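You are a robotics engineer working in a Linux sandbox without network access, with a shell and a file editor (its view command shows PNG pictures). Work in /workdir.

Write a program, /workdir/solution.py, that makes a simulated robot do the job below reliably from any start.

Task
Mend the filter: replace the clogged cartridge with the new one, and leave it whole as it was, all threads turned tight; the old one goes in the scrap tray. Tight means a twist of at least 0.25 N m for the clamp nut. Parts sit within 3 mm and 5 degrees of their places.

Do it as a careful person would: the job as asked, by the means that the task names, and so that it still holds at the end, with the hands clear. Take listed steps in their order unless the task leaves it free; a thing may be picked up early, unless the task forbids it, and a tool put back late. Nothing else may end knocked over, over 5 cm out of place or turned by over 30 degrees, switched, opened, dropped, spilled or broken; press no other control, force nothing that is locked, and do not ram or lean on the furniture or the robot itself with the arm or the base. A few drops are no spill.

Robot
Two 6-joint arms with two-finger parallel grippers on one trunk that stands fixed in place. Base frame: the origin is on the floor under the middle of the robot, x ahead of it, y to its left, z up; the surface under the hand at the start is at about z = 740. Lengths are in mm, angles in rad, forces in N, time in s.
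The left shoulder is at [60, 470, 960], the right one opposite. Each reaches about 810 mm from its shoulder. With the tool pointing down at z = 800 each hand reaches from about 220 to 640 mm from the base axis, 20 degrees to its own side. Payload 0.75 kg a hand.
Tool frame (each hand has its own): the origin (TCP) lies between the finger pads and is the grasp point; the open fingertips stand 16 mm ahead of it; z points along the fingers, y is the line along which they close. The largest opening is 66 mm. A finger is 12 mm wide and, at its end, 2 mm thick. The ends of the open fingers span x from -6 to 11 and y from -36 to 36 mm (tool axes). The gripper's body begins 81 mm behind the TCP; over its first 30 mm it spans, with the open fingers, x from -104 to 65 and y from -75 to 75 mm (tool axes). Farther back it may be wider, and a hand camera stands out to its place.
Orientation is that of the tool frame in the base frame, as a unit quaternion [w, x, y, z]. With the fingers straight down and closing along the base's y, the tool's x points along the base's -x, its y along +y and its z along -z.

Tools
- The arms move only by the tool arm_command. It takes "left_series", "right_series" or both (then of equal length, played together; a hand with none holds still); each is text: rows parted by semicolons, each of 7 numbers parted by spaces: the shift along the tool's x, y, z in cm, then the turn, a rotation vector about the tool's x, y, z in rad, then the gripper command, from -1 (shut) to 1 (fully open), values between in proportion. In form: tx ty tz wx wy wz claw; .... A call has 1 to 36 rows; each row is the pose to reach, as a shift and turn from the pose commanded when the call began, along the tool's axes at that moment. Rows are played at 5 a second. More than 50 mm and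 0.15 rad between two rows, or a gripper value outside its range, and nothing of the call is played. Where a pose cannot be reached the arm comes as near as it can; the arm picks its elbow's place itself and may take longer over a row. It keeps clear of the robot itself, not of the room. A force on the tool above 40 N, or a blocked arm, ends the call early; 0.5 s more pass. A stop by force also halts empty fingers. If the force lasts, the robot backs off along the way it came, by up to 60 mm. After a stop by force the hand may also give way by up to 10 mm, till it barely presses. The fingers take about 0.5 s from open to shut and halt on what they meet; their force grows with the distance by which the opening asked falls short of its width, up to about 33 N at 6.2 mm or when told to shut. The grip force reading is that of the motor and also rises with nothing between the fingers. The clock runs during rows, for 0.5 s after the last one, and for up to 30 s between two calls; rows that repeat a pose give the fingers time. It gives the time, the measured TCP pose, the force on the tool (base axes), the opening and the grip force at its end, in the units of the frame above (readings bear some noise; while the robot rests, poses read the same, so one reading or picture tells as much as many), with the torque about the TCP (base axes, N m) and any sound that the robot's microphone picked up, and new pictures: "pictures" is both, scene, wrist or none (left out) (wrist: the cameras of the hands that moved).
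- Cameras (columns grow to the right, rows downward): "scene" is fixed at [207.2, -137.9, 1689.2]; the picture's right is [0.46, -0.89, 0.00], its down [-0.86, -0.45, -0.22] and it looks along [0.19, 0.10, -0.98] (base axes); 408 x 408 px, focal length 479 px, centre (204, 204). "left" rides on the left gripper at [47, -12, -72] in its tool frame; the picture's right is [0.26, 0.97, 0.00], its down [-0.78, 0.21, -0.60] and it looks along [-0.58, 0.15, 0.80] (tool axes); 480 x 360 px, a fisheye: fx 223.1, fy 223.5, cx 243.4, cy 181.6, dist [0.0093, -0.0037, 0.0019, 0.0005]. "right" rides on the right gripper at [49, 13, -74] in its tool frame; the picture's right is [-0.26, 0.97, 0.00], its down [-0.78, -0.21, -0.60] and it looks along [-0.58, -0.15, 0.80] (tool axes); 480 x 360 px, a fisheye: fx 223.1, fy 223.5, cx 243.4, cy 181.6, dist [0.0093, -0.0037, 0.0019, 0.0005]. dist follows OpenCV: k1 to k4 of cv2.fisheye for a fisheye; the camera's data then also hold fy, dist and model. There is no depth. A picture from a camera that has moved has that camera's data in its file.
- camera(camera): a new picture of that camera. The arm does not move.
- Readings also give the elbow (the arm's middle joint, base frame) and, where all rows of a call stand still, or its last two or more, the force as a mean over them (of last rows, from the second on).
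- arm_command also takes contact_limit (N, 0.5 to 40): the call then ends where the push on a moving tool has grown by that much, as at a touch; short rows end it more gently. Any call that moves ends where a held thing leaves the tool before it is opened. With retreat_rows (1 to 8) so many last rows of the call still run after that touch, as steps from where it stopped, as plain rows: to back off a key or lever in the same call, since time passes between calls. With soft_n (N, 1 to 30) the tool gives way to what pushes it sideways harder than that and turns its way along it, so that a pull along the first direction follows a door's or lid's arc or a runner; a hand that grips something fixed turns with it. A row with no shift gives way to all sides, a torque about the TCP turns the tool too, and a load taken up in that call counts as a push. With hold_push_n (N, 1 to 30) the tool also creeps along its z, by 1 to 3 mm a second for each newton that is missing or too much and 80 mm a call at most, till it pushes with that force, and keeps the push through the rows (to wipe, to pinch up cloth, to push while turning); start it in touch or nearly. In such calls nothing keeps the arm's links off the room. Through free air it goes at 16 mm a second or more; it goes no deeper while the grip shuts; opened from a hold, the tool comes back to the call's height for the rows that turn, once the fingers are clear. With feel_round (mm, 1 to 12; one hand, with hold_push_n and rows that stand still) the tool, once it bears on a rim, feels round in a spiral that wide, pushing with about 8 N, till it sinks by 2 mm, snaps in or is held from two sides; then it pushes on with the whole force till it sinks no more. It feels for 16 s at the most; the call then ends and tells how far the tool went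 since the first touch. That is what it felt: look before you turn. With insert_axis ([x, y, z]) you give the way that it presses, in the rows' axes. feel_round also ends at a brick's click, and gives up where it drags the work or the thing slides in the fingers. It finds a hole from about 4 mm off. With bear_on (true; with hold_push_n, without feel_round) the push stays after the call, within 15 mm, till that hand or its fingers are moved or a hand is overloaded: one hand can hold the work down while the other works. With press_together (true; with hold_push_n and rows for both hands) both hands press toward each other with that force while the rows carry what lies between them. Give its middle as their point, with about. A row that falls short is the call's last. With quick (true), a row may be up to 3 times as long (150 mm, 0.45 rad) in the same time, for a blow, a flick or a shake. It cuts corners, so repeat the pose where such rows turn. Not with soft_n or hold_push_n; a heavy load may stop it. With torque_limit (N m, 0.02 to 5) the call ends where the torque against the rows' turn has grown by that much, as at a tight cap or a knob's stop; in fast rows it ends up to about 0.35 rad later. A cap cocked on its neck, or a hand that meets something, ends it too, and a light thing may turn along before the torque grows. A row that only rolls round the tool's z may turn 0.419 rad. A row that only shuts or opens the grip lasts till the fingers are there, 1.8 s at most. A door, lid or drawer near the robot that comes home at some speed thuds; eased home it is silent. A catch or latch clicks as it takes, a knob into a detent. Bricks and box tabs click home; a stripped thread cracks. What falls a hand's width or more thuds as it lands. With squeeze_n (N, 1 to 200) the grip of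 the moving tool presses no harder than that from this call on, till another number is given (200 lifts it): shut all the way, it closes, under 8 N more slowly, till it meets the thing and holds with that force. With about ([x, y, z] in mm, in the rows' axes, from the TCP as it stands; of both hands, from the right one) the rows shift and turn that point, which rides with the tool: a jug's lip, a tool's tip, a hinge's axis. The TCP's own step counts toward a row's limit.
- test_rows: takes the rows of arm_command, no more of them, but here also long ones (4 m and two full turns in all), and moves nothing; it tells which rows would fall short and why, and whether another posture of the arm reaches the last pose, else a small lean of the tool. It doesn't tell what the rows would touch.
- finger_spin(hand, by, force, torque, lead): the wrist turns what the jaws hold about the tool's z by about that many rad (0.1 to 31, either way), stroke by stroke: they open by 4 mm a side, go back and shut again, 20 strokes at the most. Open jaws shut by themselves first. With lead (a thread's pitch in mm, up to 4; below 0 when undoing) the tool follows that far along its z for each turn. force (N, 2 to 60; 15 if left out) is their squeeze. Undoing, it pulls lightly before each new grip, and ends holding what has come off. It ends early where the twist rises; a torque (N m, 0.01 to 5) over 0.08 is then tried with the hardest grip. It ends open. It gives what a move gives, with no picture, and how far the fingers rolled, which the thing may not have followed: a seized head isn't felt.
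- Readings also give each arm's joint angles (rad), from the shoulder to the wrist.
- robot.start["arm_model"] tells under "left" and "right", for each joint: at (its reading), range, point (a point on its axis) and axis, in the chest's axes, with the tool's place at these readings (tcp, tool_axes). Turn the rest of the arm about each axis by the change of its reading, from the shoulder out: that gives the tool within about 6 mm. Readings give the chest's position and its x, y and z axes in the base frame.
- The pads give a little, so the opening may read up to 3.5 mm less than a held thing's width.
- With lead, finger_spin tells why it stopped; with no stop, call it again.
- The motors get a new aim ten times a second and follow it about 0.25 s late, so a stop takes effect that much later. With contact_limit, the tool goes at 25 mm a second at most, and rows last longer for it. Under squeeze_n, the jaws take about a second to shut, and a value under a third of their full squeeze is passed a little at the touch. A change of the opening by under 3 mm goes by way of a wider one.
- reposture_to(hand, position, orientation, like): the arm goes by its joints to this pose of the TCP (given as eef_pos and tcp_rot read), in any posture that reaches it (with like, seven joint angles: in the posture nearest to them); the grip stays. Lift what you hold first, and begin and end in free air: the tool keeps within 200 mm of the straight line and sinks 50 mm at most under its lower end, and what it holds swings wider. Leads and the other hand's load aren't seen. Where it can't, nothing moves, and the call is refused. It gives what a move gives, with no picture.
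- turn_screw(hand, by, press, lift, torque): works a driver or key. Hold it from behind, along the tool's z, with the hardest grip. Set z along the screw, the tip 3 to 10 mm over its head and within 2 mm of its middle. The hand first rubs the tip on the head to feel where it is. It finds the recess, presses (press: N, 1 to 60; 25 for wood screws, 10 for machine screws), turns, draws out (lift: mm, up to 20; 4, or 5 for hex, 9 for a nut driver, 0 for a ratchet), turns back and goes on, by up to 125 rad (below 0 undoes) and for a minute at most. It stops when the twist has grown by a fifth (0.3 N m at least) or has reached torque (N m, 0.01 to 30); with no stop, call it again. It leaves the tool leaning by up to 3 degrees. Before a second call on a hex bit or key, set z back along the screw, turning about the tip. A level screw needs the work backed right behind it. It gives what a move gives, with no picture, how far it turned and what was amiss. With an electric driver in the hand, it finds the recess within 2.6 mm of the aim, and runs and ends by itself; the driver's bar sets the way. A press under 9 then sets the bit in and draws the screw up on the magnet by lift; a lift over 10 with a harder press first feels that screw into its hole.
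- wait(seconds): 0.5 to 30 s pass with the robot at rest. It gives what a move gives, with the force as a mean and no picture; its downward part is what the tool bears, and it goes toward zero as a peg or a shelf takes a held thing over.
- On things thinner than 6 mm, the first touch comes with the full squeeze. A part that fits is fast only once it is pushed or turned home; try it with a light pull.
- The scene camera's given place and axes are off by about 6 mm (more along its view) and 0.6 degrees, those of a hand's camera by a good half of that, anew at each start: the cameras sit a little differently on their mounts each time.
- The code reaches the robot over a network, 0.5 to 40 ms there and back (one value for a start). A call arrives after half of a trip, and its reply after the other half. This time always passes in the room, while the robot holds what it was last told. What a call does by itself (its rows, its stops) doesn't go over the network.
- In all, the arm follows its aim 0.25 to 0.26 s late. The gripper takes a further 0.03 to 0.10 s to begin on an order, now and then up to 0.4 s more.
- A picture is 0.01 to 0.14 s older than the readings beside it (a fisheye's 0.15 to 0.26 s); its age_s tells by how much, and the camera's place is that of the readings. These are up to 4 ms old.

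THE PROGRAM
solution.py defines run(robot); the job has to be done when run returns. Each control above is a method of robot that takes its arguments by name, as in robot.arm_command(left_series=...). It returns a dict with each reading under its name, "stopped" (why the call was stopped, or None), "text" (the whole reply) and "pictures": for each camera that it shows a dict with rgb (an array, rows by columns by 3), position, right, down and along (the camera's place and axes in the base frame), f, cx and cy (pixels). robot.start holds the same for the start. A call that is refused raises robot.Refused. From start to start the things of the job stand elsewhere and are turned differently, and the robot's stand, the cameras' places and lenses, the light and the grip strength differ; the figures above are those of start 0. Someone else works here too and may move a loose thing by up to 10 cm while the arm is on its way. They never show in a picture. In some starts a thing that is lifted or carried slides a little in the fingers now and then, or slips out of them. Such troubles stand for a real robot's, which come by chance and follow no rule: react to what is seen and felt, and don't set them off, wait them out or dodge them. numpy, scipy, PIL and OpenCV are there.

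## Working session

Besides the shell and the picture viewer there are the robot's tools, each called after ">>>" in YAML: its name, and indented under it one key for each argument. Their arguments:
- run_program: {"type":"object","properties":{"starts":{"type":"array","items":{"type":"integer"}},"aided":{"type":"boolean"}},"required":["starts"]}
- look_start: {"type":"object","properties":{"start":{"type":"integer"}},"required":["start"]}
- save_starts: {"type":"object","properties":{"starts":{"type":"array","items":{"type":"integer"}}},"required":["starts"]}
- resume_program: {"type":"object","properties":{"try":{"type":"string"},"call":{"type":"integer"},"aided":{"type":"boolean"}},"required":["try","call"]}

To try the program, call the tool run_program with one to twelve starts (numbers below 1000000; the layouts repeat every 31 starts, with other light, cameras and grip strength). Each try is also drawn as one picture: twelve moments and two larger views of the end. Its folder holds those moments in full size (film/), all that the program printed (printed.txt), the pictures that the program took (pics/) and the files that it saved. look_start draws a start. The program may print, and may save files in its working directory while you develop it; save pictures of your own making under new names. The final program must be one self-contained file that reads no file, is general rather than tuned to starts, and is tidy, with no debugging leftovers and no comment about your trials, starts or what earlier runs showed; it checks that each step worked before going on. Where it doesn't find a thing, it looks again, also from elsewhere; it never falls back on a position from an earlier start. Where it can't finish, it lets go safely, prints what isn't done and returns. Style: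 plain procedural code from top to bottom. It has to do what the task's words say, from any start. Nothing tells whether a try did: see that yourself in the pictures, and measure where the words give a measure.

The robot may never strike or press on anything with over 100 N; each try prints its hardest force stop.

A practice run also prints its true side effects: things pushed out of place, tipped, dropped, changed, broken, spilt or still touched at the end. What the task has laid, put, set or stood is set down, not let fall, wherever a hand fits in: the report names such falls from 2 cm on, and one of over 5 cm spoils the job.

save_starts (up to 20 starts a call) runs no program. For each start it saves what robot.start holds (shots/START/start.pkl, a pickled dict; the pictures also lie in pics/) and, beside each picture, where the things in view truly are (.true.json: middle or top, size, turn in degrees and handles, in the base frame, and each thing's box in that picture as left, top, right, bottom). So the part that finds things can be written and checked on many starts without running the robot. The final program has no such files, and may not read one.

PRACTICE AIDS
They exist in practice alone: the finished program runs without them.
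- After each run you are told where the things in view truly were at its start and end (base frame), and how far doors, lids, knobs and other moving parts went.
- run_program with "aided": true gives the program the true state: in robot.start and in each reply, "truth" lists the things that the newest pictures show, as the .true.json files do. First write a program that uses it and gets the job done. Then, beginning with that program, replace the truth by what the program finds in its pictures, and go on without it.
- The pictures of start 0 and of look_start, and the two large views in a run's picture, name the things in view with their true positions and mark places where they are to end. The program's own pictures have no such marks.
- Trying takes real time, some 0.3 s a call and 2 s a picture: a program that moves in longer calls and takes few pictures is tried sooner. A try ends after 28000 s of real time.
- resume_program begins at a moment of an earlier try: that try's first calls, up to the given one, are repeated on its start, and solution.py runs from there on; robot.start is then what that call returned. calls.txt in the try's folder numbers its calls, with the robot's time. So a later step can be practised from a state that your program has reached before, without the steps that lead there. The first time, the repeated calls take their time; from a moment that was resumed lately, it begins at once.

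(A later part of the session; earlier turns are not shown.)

>>> run_program:
  starts: [21,22,23,24,25,26,27,28,29,30]

```text
start 21: the program ran to its end; ended at 423 s after 330 calls; force stops 0; side effects: none; picture: runs/037_start21/film.png
truly, at the start (base frame, mm): new cartridge middle [563.0, 97.0, 770.0], turned 44.0 degrees; filter dome middle [465.0, 110.0, 818.0], turned -90.0 degrees; clamp nut middle [465.0, 110.0, 870.0], turned -90.0 degrees; clogged cartridge middle [465.0, 110.0, 818.0], turned -90.0 degrees; scrap top [465.0, -70.0, 744.0], turned -90.0 degrees; scrap tray middle [465.0, -70.0, 757.0], turned -90.0 degrees; orange work t-shirt middle [409.0, -409.0, 782.0], its own corners (two of the hem, then the upper outer ends) [[454.0, -314.0, 742.0], [307.0, -380.0, 742.0], [314.0, -431.0, 753.0], [458.0, -375.0, 741.0]], the middle of its top edge [314.0, -448.0, 742.0], 13% lying open; green hose plug middle [300.0, 459.0, 748.0], turned 90.0 degrees; blue hose plug middle [340.0, 459.0, 748.0], turned 90.0 degrees
truly, at the end (base frame, mm): new cartridge middle [466.0, 109.0, 818.0], turned 38.0 degrees; filter dome middle [464.0, 111.0, 818.0], turned -90.0 degrees; clamp nut middle [465.0, 110.0, 870.0], turned 56.0 degrees; clogged cartridge middle [437.0, -55.0, 774.0], turned -100.0 degrees; scrap top [465.0, -70.0, 744.0], turned -90.0 degrees; orange work t-shirt middle [409.0, -409.0, 782.0], its own corners (two of the hem, then the upper outer ends) [[454.0, -314.0, 742.0], [307.0, -380.0, 742.0], [314.0, -431.0, 753.0], [458.0, -375.0, 741.0]], the middle of its top edge [314.0, -448.0, 742.0], 13% lying open; blue hose plug middle [340.0, 459.0, 748.0], turned 90.0 degrees; white hose plug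 middle [380.0, 459.0, 748.0], turned 90.0 degrees; red hose plug middle [420.0, 459.0, 748.0], turned 90.0 degrees; yellow hose plug middle [460.0, 459.0, 748.0], turned 90.0 degrees
Done: the filter is whole and tight, and the clogged cartridge is in the tray.

start 22: the program ran to its end; ended at 455 s after 344 calls; force stops 0; side effects: none; picture: runs/037_start22/film.png
truly, at the start (base frame, mm): new cartridge middle [362.0, -4.0, 770.0], turned 175.0 degrees; filter dome middle [465.0, 60.0, 818.0], turned -90.0 degrees; clamp nut middle [465.0, 60.0, 870.0], turned -90.0 degrees; clogged cartridge middle [465.0, 60.0, 818.0], turned -90.0 degrees; scrap top [465.0, -120.0, 744.0], turned -90.0 degrees; scrap tray middle [465.0, -120.0, 757.0], turned -90.0 degrees; green hose plug middle [300.0, 409.0, 748.0], turned 90.0 degrees; blue hose plug middle [340.0, 409.0, 748.0], turned 90.0 degrees; white hose plug middle [380.0, 409.0, 748.0], turned 90.0 degrees; orange work t-shirt middle [409.0, -459.0, 782.0], its own corners (two of the hem, then the upper outer ends) [[454.0, -364.0, 742.0], [307.0, -430.0, 742.0], [314.0, -481.0, 753.0], [458.0, -425.0, 741.0]], the middle of its top edge [314.0, -498.0, 742.0], 13% lying open; red hose plug middle [420.0, 409.0, 748.0], turned 90.0 degrees; yellow hose plug middle [460.0, 409.0, 748.0], turned 90.0 degrees
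truly, at the end (base frame, mm): new cartridge middle [466.0, 59.0, 818.0], turned 164.0 degrees; filter dome middle [465.0, 60.0, 818.0], turned -90.0 degrees; clamp nut middle [465.0, 60.0, 870.0], turned -24.0 degrees; clogged cartridge middle [428.0, -100.0, 774.0], turned -102.0 degrees; scrap top [465.0, -120.0, 744.0], turned -90.0 degrees; orange work t-shirt middle [409.0, -459.0, 782.0], its own corners (two of the hem, then the upper outer ends) [[454.0, -364.0, 742.0], [307.0, -430.0, 742.0], [314.0, -481.0, 753.0], [458.0, -425.0, 741.0]], the middle of its top edge [314.0, -498.0, 742.0], 13% lying open; green hose plug middle [300.0, 409.0, 748.0], turned 90.0 degrees; blue hose plug middle [340.0, 409.0, 748.0], turned 90.0 degrees; white hose plug middle [380.0, 409.0, 748.0], turned 90.0 degrees; red hose plug middle [420.0, 409.0, 748.0], turned 90.0 degrees; yellow hose plug middle [460.0, 409.0, 748.0], turned 90.0 degrees
Trying again: the clamp nut is not where it was.
Done: the filter is whole and tight, and the clogged cartridge is in the tray.

start 23: the program ran to its end; ended at 430 s after 333 calls; force stops 0; side effects: none; picture: runs/037_start23/film.png
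truly, at the start (base frame, mm): new cartridge middle [469.0, 179.0, 770.0], turned 81.0 degrees; filter dome middle [415.0, 10.0, 818.0], turned -90.0 degrees; clamp nut middle [415.0, 10.0, 870.0], turned -90.0 degrees; clogged cartridge middle [415.0, 10.0, 818.0], turned -90.0 degrees; scrap top [415.0, -170.0, 744.0], turned -90.0 degrees; scrap tray middle [415.0, -170.0, 757.0], turned -90.0 degrees; green hose plug middle [250.0, 359.0, 748.0], turned 90.0 degrees; blue hose plug middle [290.0, 359.0, 748.0], turned 90.0 degrees; white hose plug middle [330.0, 359.0, 748.0], turned 90.0 degrees; red hose plug middle [370.0, 359.0, 748.0], turned 90.0 degrees
truly, at the end (base frame, mm): new cartridge middle [415.0, 10.0, 818.0], turned 63.0 degrees; filter dome middle [414.0, 10.0, 818.0], turned -89.0 degrees; clamp nut middle [415.0, 10.0, 870.0], turned -138.0 degrees; clogged cartridge middle [380.0, -149.0, 774.0], turned -107.0 degrees; scrap top [415.0, -170.0, 744.0], turned -90.0 degrees; green hose plug middle [250.0, 359.0, 748.0], turned 90.0 degrees; orange work t-shirt middle [359.0, -509.0, 782.0], its own corners (two of the hem, then the upper outer ends) [[404.0, -414.0, 742.0], [257.0, -480.0, 742.0], [264.0, -531.0, 753.0], [408.0, -475.0, 741.0]], the middle of its top edge [264.0, -548.0, 742.0], 13% lying open; blue hose plug middle [290.0, 359.0, 748.0], turned 90.0 degrees; white hose plug middle [330.0, 359.0, 748.0], turned 90.0 degrees; red hose plug middle [370.0, 359.0, 748.0], turned 90.0 degrees; yellow hose plug middle [410.0, 359.0, 748.0], turned 90.0 degrees; scrap tray middle [415.0, -170.0, 757.0], turned -90.0 degrees
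Trying again: the clogged cartridge slipped out of the fingers.
Done: the filter is whole and tight, and the clogged cartridge is in the tray.

start 24: the program ran to its end; ended at 416 s after 317 calls; force stops 0; side effects: none; picture: runs/037_start24/film.png
truly, at the start (base frame, mm): new cartridge middle [492.0, 208.0, 770.0], turned -97.0 degrees; filter dome middle [415.0, 60.0, 818.0], turned -90.0 degrees; clamp nut middle [415.0, 60.0, 870.0], turned -90.0 degrees; clogged cartridge middle [415.0, 60.0, 818.0], turned -90.0 degrees; scrap top [415.0, -120.0, 744.0], turned -90.0 degrees; scrap tray middle [415.0, -120.0, 757.0], turned -90.0 degrees; white hose plug middle [330.0, 409.0, 748.0], turned 90.0 degrees; red hose plug middle [370.0, 409.0, 748.0], turned 90.0 degrees; blue hose plug middle [290.0, 409.0, 748.0], turned 90.0 degrees; yellow hose plug middle [410.0, 409.0, 748.0], turned 90.0 degrees; green hose plug middle [250.0, 409.0, 748.0], turned 90.0 degrees; filter leaflet middle [703.0, 24.0, 873.0], turned -109.0 degrees
truly, at the end (base frame, mm): new cartridge middle [415.0, 59.0, 818.0], turned -115.0 degrees; filter dome middle [414.0, 60.0, 818.0], turned -90.0 degrees; clamp nut middle [415.0, 60.0, 870.0], turned -175.0 degrees; clogged cartridge middle [376.0, -95.0, 774.0], turned -102.0 degrees; scrap top [415.0, -120.0, 744.0], turned -90.0 degrees; orange work t-shirt middle [359.0, -459.0, 782.0], its own corners (two of the hem, then the upper outer ends) [[404.0, -364.0, 742.0], [257.0, -430.0, 742.0], [264.0, -481.0, 753.0], [408.0, -425.0, 741.0]], the middle of its top edge [264.0, -498.0, 742.0], 13% lying open; white hose plug middle [330.0, 409.0, 748.0], turned 90.0 degrees; red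 hose plug middle [370.0, 409.0, 748.0], turned 90.0 degrees; yellow hose plug middle [410.0, 409.0, 748.0], turned 90.0 degrees; scrap tray middle [415.0, -120.0, 757.0], turned -90.0 degrees
Done: the filter is whole and tight, and the clogged cartridge is in the tray.

start 25: the program ran to its end; ended at 432 s after 339 calls; force stops 0; side effects: none; picture: runs/037_start25/film.png
truly, at the start (base frame, mm): new cartridge middle [274.0, -4.0, 770.0], turned 21.0 degrees; filter dome middle [415.0, -40.0, 818.0], turned -90.0 degrees; clamp nut middle [415.0, -40.0, 870.0], turned -90.0 degrees; clogged cartridge middle [415.0, -40.0, 818.0], turned -90.0 degrees; scrap top [415.0, -220.0, 744.0], turned -90.0 degrees; red hose plug middle [370.0, 309.0, 748.0], turned 90.0 degrees; white hose plug middle [330.0, 309.0, 748.0], turned 90.0 degrees; scrap tray middle [415.0, -220.0, 757.0], turned -90.0 degrees; yellow hose plug middle [410.0, 309.0, 748.0], turned 90.0 degrees; blue hose plug middle [290.0, 309.0, 748.0], turned 90.0 degrees; filter leaflet middle [694.0, -27.0, 873.0], turned -84.0 degrees; green hose plug middle [250.0, 309.0, 748.0], turned 90.0 degrees
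truly, at the end (base frame, mm): new cartridge middle [415.0, -40.0, 818.0], turned 6.0 degrees; filter dome middle [415.0, -39.0, 818.0], turned -90.0 degrees; clamp nut middle [415.0, -40.0, 870.0], turned 153.0 degrees; clogged cartridge middle [416.0, -219.0, 774.0], turned -102.0 degrees; scrap top [415.0, -220.0, 744.0], turned -90.0 degrees; green hose plug middle [250.0, 309.0, 748.0], turned 90.0 degrees; blue hose plug middle [290.0, 309.0, 748.0], turned 90.0 degrees; white hose plug middle [330.0, 309.0, 748.0], turned 90.0 degrees; red hose plug middle [370.0, 309.0, 748.0], turned 90.0 degrees; yellow hose plug middle [410.0, 309.0, 748.0], turned 90.0 degrees; scrap tray middle [415.0, -220.0, 757.0], turned -90.0 degrees; orange work t-shirt middle [359.0, -559.0, 782.0], its own corners (two of the hem, then the upper outer ends) [[404.0, -464.0, 742.0], [257.0, -530.0, 742.0], [264.0, -581.0, 753.0], [408.0, -525.0, 741.0]], the middle of its top edge [264.0, -598.0, 742.0], 13% lying open
Done: the filter is whole and tight, and the clogged cartridge is in the tray.

start 26: the program ran to its end; ended at 405 s after 298 calls; force stops 0; side effects: none; picture: runs/037_start26/film.png
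truly, at the start (base frame, mm): new cartridge middle [331.0, 205.0, 770.0], turned -24.0 degrees; filter dome middle [465.0, 160.0, 818.0], turned -90.0 degrees; clamp nut middle [465.0, 160.0, 870.0], turned -90.0 degrees; clogged cartridge middle [465.0, 160.0, 818.0], turned -90.0 degrees; scrap top [465.0, -20.0, 744.0], turned -90.0 degrees; scrap tray middle [465.0, -20.0, 757.0], turned -90.0 degrees; orange work t-shirt middle [409.0, -359.0, 782.0], its own corners (two of the hem, then the upper outer ends) [[454.0, -264.0, 742.0], [307.0, -330.0, 742.0], [314.0, -381.0, 753.0], [458.0, -325.0, 741.0]], the middle of its top edge [314.0, -398.0, 742.0], 13% lying open
truly, at the end (base frame, mm): new cartridge middle [466.0, 159.0, 818.0], turned -17.0 degrees; filter dome middle [465.0, 161.0, 818.0], turned -90.0 degrees; clamp nut middle [465.0, 160.0, 870.0], turned -139.0 degrees; clogged cartridge middle [465.0, -20.0, 774.0], turned -103.0 degrees; scrap top [465.0, -20.0, 744.0], turned -90.0 degrees; orange work t-shirt middle [409.0, -359.0, 782.0], its own corners (two of the hem, then the upper outer ends) [[454.0, -264.0, 742.0], [307.0, -330.0, 742.0], [314.0, -381.0, 753.0], [458.0, -325.0, 741.0]], the middle of its top edge [314.0, -398.0, 742.0], 13% lying open; blue hose plug middle [340.0, 509.0, 748.0], turned 90.0 degrees; white hose plug middle [380.0, 509.0, 748.0], turned 90.0 degrees; red hose plug middle [420.0, 509.0, 748.0], turned 90.0 degrees
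Done: the filter is whole and tight, and the clogged cartridge is in the tray.

start 27: the program ran to its end; ended at 406 s after 317 calls; force stops 0; side effects: none; picture: runs/037_start27/film.png
truly, at the start (base frame, mm): new cartridge middle [391.0, 258.0, 770.0], turned 122.0 degrees; filter dome middle [465.0, 160.0, 818.0], turned -90.0 degrees; clamp nut middle [465.0, 160.0, 870.0], turned -90.0 degrees; clogged cartridge middle [465.0, 160.0, 818.0], turned -90.0 degrees; scrap top [465.0, -20.0, 744.0], turned -90.0 degrees; scrap tray middle [465.0, -20.0, 757.0], turned -90.0 degrees; green hose plug middle [300.0, 509.0, 748.0], turned 90.0 degrees; blue hose plug middle [340.0, 509.0, 748.0], turned 90.0 degrees; white hose plug middle [380.0, 509.0, 748.0], turned 90.0 degrees; red hose plug middle [420.0, 509.0, 748.0], turned 90.0 degrees
truly, at the end (base frame, mm): new cartridge middle [464.0, 160.0, 818.0], turned 117.0 degrees; filter dome middle [465.0, 159.0, 818.0], turned -90.0 degrees; clamp nut middle [465.0, 160.0, 870.0], turned -137.0 degrees; clogged cartridge middle [463.0, -18.0, 774.0], turned -102.0 degrees; scrap top [465.0, -20.0, 744.0], turned -90.0 degrees; orange work t-shirt middle [409.0, -359.0, 782.0], its own corners (two of the hem, then the upper outer ends) [[454.0, -264.0, 742.0], [307.0, -330.0, 742.0], [314.0, -381.0, 753.0], [458.0, -325.0, 741.0]], the middle of its top edge [314.0, -398.0, 742.0], 13% lying open; green hose plug middle [300.0, 509.0, 748.0], turned 90.0 degrees; blue hose plug middle [340.0, 509.0, 748.0], turned 90.0 degrees; white hose plug middle [380.0, 509.0, 748.0], turned 90.0 degrees; red hose plug middle [420.0, 509.0, 748.0], turned 90.0 degrees; yellow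 hose plug middle [460.0, 509.0, 748.0], turned 90.0 degrees
Done: the filter is whole and tight, and the clogged cartridge is in the tray.

start 28: the program ran to its end; ended at 422 s after 322 calls; force stops 0; side effects: none; picture: runs/037_start28/film.png
truly, at the start (base frame, mm): new cartridge middle [514.0, 202.0, 770.0], turned 154.0 degrees; filter dome middle [415.0, 10.0, 818.0], turned -90.0 degrees; clamp nut middle [415.0, 10.0, 870.0], turned -90.0 degrees; clogged cartridge middle [415.0, 10.0, 818.0], turned -90.0 degrees; scrap top [415.0, -170.0, 744.0], turned -90.0 degrees; scrap tray middle [415.0, -170.0, 757.0], turned -90.0 degrees; white hose plug middle [330.0, 359.0, 748.0], turned 90.0 degrees; blue hose plug middle [290.0, 359.0, 748.0], turned 90.0 degrees; red hose plug middle [370.0, 359.0, 748.0], turned 90.0 degrees; green hose plug middle [250.0, 359.0, 748.0], turned 90.0 degrees; yellow hose plug middle [410.0, 359.0, 748.0], turned 90.0 degrees; filter leaflet middle [700.0, 117.0, 873.0], turned -93.0 degrees; orange work t-shirt middle [359.0, -509.0, 782.0], its own corners (two of the hem, then the upper outer ends) [[404.0, -414.0, 742.0], [257.0, -480.0, 742.0], [264.0, -531.0, 753.0], [408.0, -475.0, 741.0]], the middle of its top edge [264.0, -548.0, 742.0], 13% lying open
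truly, at the end (base frame, mm): new cartridge middle [415.0, 11.0, 818.0], turned 132.0 degrees; filter dome middle [415.0, 11.0, 818.0], turned -90.0 degrees; clamp nut middle [415.0, 10.0, 870.0], turned -139.0 degrees; clogged cartridge middle [380.0, -145.0, 774.0], turned -104.0 degrees; scrap top [415.0, -170.0, 744.0], turned -90.0 degrees; orange work t-shirt middle [359.0, -509.0, 782.0], its own corners (two of the hem, then the upper outer ends) [[404.0, -414.0, 742.0], [257.0, -480.0, 742.0], [264.0, -531.0, 753.0], [408.0, -475.0, 741.0]], the middle of its top edge [264.0, -548.0, 742.0], 13% lying open; red hose plug middle [370.0, 359.0, 748.0], turned 90.0 degrees; yellow hose plug middle [410.0, 359.0, 748.0], turned 90.0 degrees; scrap tray middle [415.0, -170.0, 757.0], turned -90.0 degrees
Done: the filter is whole and tight, and the clogged cartridge is in the tray.

start 29: the program ran to its end; ended at 418 s after 323 calls; force stops 0; side effects: none; picture: runs/037_start29/film.png
truly, at the start (base frame, mm): new cartridge middle [466.0, 321.0, 770.0], turned -1.0 degrees; filter dome middle [465.0, 110.0, 818.0], turned -90.0 degrees; clamp nut middle [465.0, 110.0, 870.0], turned -90.0 degrees; clogged cartridge middle [465.0, 110.0, 818.0], turned -90.0 degrees; scrap top [465.0, -70.0, 744.0], turned -90.0 degrees; scrap tray middle [465.0, -70.0, 757.0], turned -90.0 degrees
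truly, at the end (base frame, mm): new cartridge middle [465.0, 111.0, 818.0], turned -23.0 degrees; filter dome middle [465.0, 111.0, 818.0], turned -91.0 degrees; clamp nut middle [465.0, 110.0, 870.0], turned -147.0 degrees; clogged cartridge middle [428.0, -50.0, 774.0], turned -100.0 degrees; scrap top [465.0, -70.0, 744.0], turned -90.0 degrees; orange work t-shirt middle [409.0, -409.0, 782.0], its own corners (two of the hem, then the upper outer ends) [[454.0, -313.0, 742.0], [307.0, -380.0, 742.0], [314.0, -431.0, 753.0], [458.0, -375.0, 741.0]], the middle of its top edge [314.0, -448.0, 742.0], 13% lying open; blue hose plug middle [340.0, 459.0, 748.0], turned 90.0 degrees; white hose plug middle [380.0, 459.0, 748.0], turned 90.0 degrees; red hose plug middle [420.0, 459.0, 748.0], turned 90.0 degrees; yellow hose plug middle [460.0, 459.0, 748.0], turned 90.0 degrees
Done: the filter is whole and tight, and the clogged cartridge is in the tray.

start 30: the program ran to its end; ended at 420 s after 320 calls; force stops 0; side effects: none; picture: runs/037_start30/film.png
truly, at the start (base frame, mm): new cartridge middle [331.0, 237.0, 770.0], turned 11.0 degrees; filter dome middle [415.0, 60.0, 818.0], turned -90.0 degrees; clamp nut middle [415.0, 60.0, 870.0], turned -90.0 degrees; clogged cartridge middle [415.0, 60.0, 818.0], turned -90.0 degrees; scrap top [415.0, -120.0, 744.0], turned -90.0 degrees; scrap tray middle [415.0, -120.0, 757.0], turned -90.0 degrees; blue hose plug middle [290.0, 409.0, 748.0], turned 90.0 degrees; green hose plug middle [250.0, 409.0, 748.0], turned 90.0 degrees; white hose plug middle [330.0, 409.0, 748.0], turned 90.0 degrees; red hose plug middle [370.0, 409.0, 748.0], turned 90.0 degrees; yellow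 hose plug middle [410.0, 409.0, 748.0], turned 90.0 degrees
truly, at the end (base frame, mm): new cartridge middle [416.0, 59.0, 818.0], turned 1.0 degrees; filter dome middle [415.0, 60.0, 818.0], turned -85.0 degrees; clamp nut middle [415.0, 60.0, 870.0], turned -149.0 degrees; clogged cartridge middle [376.0, -96.0, 774.0], turned -102.0 degrees; scrap top [415.0, -120.0, 744.0], turned -90.0 degrees; orange work t-shirt middle [359.0, -459.0, 782.0], its own corners (two of the hem, then the upper outer ends) [[404.0, -363.0, 742.0], [257.0, -430.0, 742.0], [264.0, -481.0, 753.0], [408.0, -425.0, 741.0]], the middle of its top edge [264.0, -498.0, 742.0], 13% lying open; white hose plug middle [330.0, 409.0, 748.0], turned 90.0 degrees; red hose plug middle [370.0, 409.0, 748.0], turned 90.0 degrees; yellow hose plug middle [410.0, 409.0, 748.0], turned 90.0 degrees; scrap tray middle [415.0, -120.0, 757.0], turned -90.0 degrees
Trying again: the clamp nut is not where it was.
Done: the filter is whole and tight, and the clogged cartridge is in the tray.
```

```bash
cd /workdir && md5sum solution.py final_036.py && wc -l solution.py && ls runs | tail -15 && ls runs/037_start22 && for s in 22 23 30; do echo == $s; cat runs/037_start$s/printed.txt; done
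```

```text
69bc2eac3526382a5ceb9a9f19b770ab  solution.py
69bc2eac3526382a5ceb9a9f19b770ab  final_036.py
1663 solution.py
035_start157
035_start162
035_start51
036_start12
036_start168
037_start21
037_start22
037_start23
037_start24
037_start25
037_start26
037_start27
037_start28
037_start29
037_start30
calls.txt
film
film.png
pics
printed.txt
solution.py
== 22
Trying again: the clamp nut is not where it was.
Done: the filter is whole and tight, and the clogged cartridge is in the tray.
== 23
Trying again: the clogged cartridge slipped out of the fingers.
Done: the filter is whole and tight, and the clogged cartridge is in the tray.
== 30
Trying again: the clamp nut is not where it was.
Done: the filter is whole and tight, and the clogged cartridge is in the tray.
```

View /workdir/runs/037_start22/film.png

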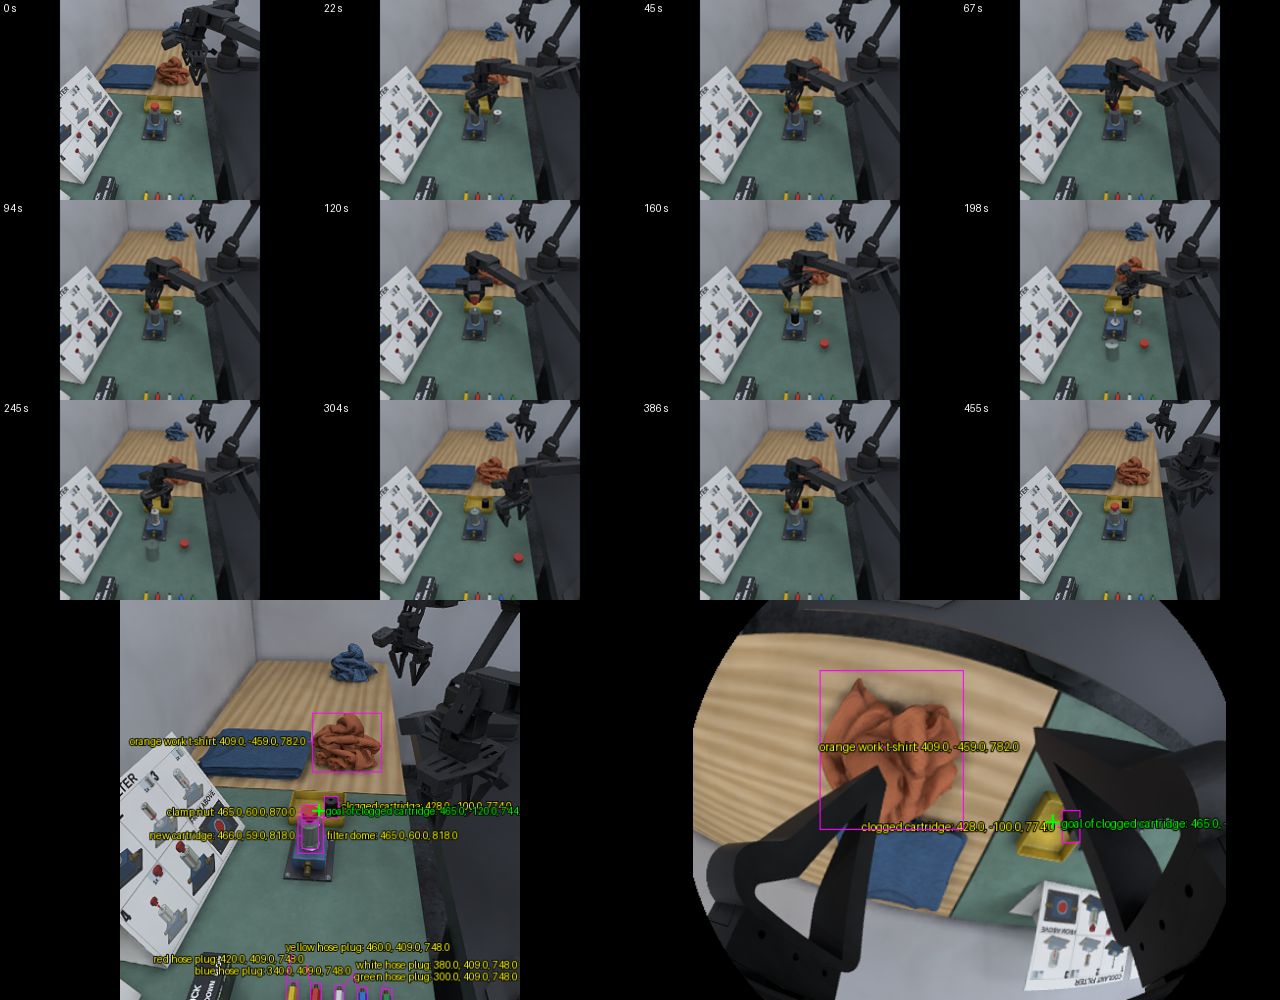

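View /workdir/runs/037_start23/film.png

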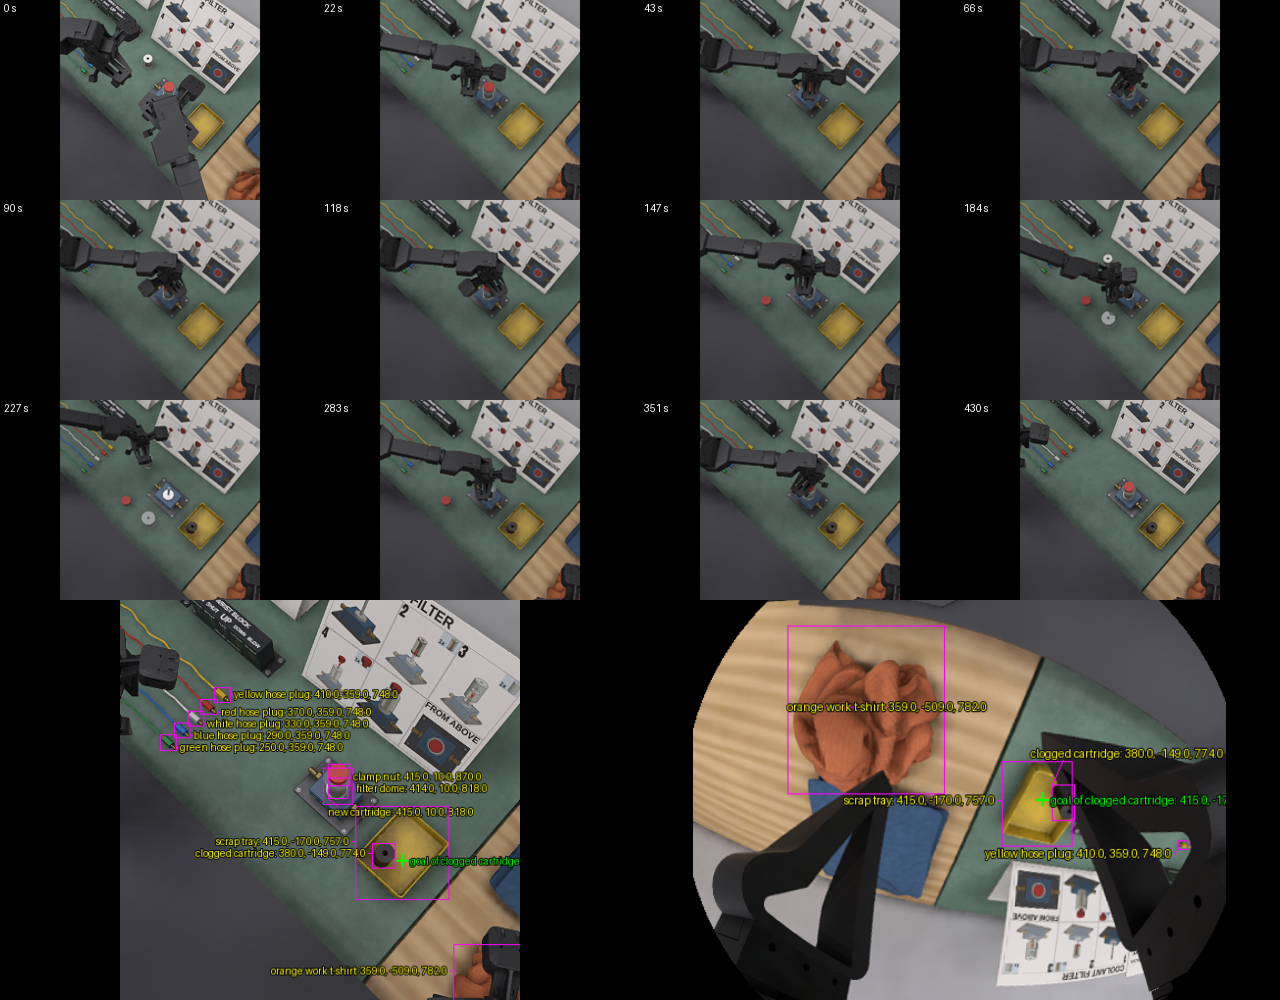

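View /workdir/runs/037_start30/film.png

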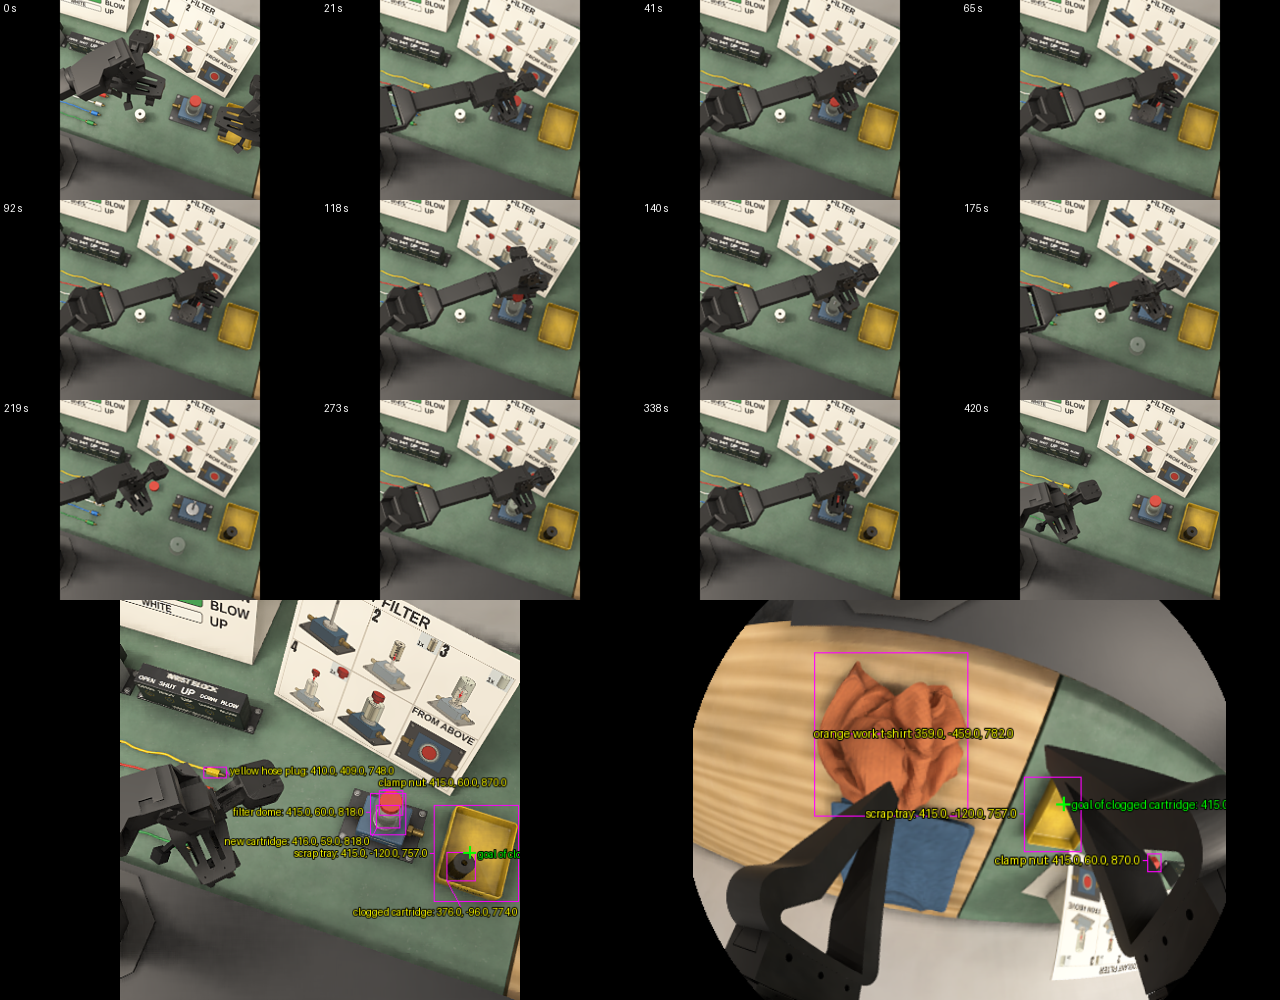

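```bash
cd /workdir && for s in 22 23 30; do echo == $s; ls runs/037_start$s/pics | grep png | tr '\n' ' '; echo; ls runs/037_start$s/film | tr '\n' ' '; echo; wc -l runs/037_start$s/calls.txt; done; cut -c1-150 runs/037_start23/calls.txt | head -150
```

```text
== 22
000_left.png 000_right.png 000_scene.png 007_left.png 008_scene.png 011_left.png 015_left.png 018_left.png 021_left.png 025_left.png 028_left.png 032_left.png 033_scene.png 036_left.png 043_left.png 104_left.png 114_left.png 141_left.png 151_left.png 170_left.png 180_left.png 186_left.png 191_left.png 200_left.png 214_left.png 219_left.png 224_left.png 229_left.png 239_left.png 255_left.png 259_left.png 265_left.png 271_left.png 277_left.png 281_left.png 285_left.png 290_left.png 299_left.png 311_left.png 314_left.png 383_left.png 
00_0s.png 01_22s.png 02_45s.png 03_67s.png 04_94s.png 05_120s.png 06_160s.png 07_198s.png 08_245s.png 09_304s.png 10_386s.png 11_455s.png 
344 runs/037_start22/calls.txt
== 23
000_left.png 000_right.png 000_scene.png 007_left.png 008_scene.png 011_left.png 015_left.png 018_left.png 021_left.png 025_left.png 028_left.png 032_left.png 033_scene.png 036_left.png 045_left.png 109_left.png 119_left.png 137_left.png 150_left.png 168_left.png 185_left.png 194_left.png 199_left.png 205_left.png 215_left.png 224_left.png 229_left.png 234_left.png 240_left.png 249_left.png 265_left.png 269_left.png 274_left.png 281_left.png 289_left.png 301_left.png 304_left.png 372_left.png 
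00_0s.png 01_22s.png 02_43s.png 03_66s.png 04_90s.png 05_118s.png 06_147s.png 07_184s.png 08_227s.png 09_283s.png 10_351s.png 11_430s.png 
333 runs/037_start23/calls.txt
== 30
000_left.png 000_right.png 000_scene.png 007_left.png 008_scene.png 011_left.png 015_left.png 018_left.png 021_left.png 025_left.png 028_left.png 032_left.png 033_scene.png 036_left.png 046_left.png 101_left.png 113_left.png 137_left.png 148_left.png 167_left.png 179_left.png 185_left.png 191_left.png 199_left.png 211_left.png 215_left.png 220_left.png 226_left.png 232_left.png 248_left.png 253_left.png 258_left.png 263_left.png 270_left.png 273_left.png 277_left.png 283_left.png 289_left.png 301_left.png 304_left.png 357_left.png 
00_0s.png 01_21s.png 02_41s.png 03_65s.png 04_92s.png 05_118s.png 06_140s.png 07_175s.png 08_219s.png 09_273s.png 10_338s.png 11_420s.png 
320 runs/037_start30/calls.txt
1 2.1 s arm_command
2 3.1 s arm_command
3 4.8 s arm_command
4 6.5 s arm_command
5 7.5 s wait
6 7.5 s camera
7 10.0 s camera
8 12.3 s arm_command
9 13.3 s wait
10 13.3 s camera
11 14.8 s arm_command
12 15.8 s wait
13 15.8 s camera
14 17.2 s arm_command
15 18.2 s wait
16 18.2 s camera
17 19.4 s arm_command
18 20.4 s wait
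19 20.4 s camera
20 21.5 s arm_command
21 22.5 s wait
22 22.5 s camera
23 23.7 s arm_command
24 24.7 s wait
25 24.7 s camera
26 27.3 s arm_command
27 28.3 s wait
28 28.3 s camera
29 29.6 s camera
30 32.9 s arm_command
31 33.9 s wait
32 33.9 s camera
33 37.6 s arm_command
34 38.5 s arm_command
35 39.2 s arm_command
36 41.4 s arm_command
37 42.5 s arm_command
38 43.5 s wait
39 43.5 s camera
40 45.5 s arm_command
41 46.2 s arm_command
42 46.9 s arm_command
43 47.6 s arm_command
44 48.3 s arm_command
45 49.0 s arm_command
46 50.3 s arm_command
47 51.5 s arm_command
48 54.4 s arm_command
49 55.7 s arm_command
50 58.8 s arm_command
51 59.5 s arm_command
52 60.2 s arm_command
53 61.0 s arm_command
54 62.4 s arm_command
55 65.7 s arm_command
56 67.4 s arm_command
57 70.7 s arm_command
58 72.0 s arm_command
59 75.2 s arm_command
60 76.9 s arm_command
61 80.0 s arm_command
62 81.3 s arm_command
63 84.4 s arm_command
64 85.7 s arm_command
65 88.8 s arm_command
66 90.2 s arm_command
67 93.3 s arm_command
68 95.0 s arm_command
69 98.1 s arm_command
70 98.9 s arm_command
71 100.2 s arm_command
72 103.4 s arm_command
73 104.7 s arm_command
74 107.8 s arm_command
75 108.5 s arm_command
76 109.8 s arm_command
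77 113.2 s arm_command
78 114.5 s arm_command
79 117.6 s arm_command
80 118.9 s arm_command
81 122.1 s arm_command
82 123.6 s arm_command
83 124.4 s arm_command
84 125.8 s arm_command
85 128.3 s arm_command
86 129.9 s arm_command
87 131.0 s arm_command
88 132.0 s wait
89 132.0 s camera
90 133.2 s arm_command
91 134.3 s arm_command
92 135.2 s arm_command
93 136.6 s arm_command
94 138.8 s arm_command
95 140.1 s arm_command
96 141.6 s arm_command
97 142.6 s wait
98 142.6 s camera
99 145.0 s arm_command
100 146.9 s arm_command
101 147.9 s arm_command
102 149.0 s arm_command
103 149.7 s arm_command
104 151.6 s arm_command
105 152.9 s arm_command
106 154.1 s arm_command
107 155.2 s arm_command
108 156.3 s arm_command
109 157.4 s arm_command
110 158.5 s arm_command
111 159.9 s arm_command
112 161.0 s arm_command
113 162.0 s wait
114 162.0 s camera
115 163.3 s arm_command
116 164.2 s arm_command
117 165.1 s arm_command
118 165.8 s arm_command
119 167.1 s arm_command
120 167.8 s arm_command
121 169.8 s arm_command
122 171.1 s arm_command
123 172.7 s arm_command
124 173.7 s wait
125 173.7 s camera
126 175.3 s arm_command
127 176.6 s arm_command
128 177.5 s arm_command
129 178.6 s arm_command
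130 179.3 s arm_command
131 181.3 s arm_command
132 182.0 s arm_command
133 182.7 s arm_command
134 184.0 s arm_command
135 185.1 s arm_command
136 186.3 s arm_command
137 187.6 s arm_command
138 188.7 s arm_command
139 190.4 s arm_command
140 191.1 s arm_command
141 192.1 s wait
142 192.1 s camera
143 193.8 s arm_command
144 195.1 s arm_command
145 196.2 s arm_command
146 198.2 s arm_command
147 198.9 s arm_command
148 200.2 s arm_command
149 201.3 s arm_command
150 202.4 s arm_command
```

```bash
cd /workdir && python3 -c "
from PIL import Image, ImageDraw
rows=[('23',['168','185','194','199']),('30',['263','270','273','277']),('30',['283','289','301','304'])]
W=Image.new('RGB',(4*400,3*300))
for r,(s,ns) in enumerate(rows):
    for c,n in enumerate(ns):
        im=Image.open(f'runs/037_start{s}/pics/{n}_left.png').convert('RGB').resize((400,300))
        ImageDraw.Draw(im).text((5,5),f'start {s} pic {n}',fill=(255,255,0))
        W.paste(im,(c*400,r*300))
W.save('/tmp/retry_check.png')
"; grep -nE "open\(|pickle|truth|imwrite|\.save\(" solution.py; python3 -m py_compile solution.py && echo compiled; grep -n "slipped out" solution.py
```

```text
460:def foot_is_open(pic, pose):
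1010:        return pose if foot_is_open(pic, pose) else end_for_end
compiled
653:        raise Lost(f"the {rig.held.name} slipped out of the fingers")
```

View /tmp/retry_check.png

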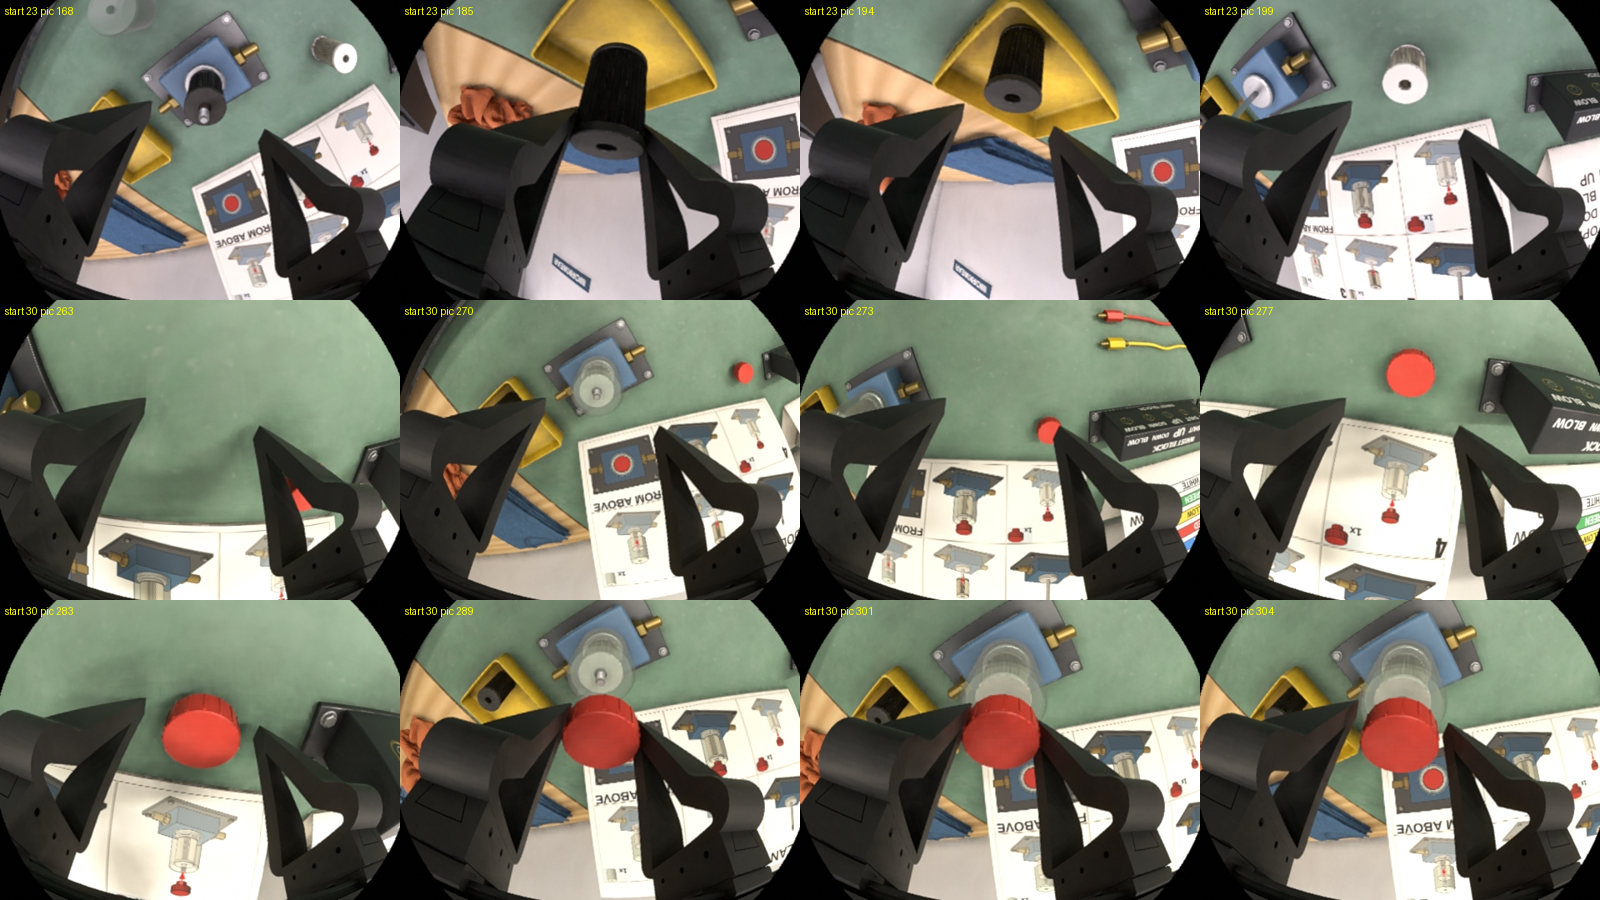

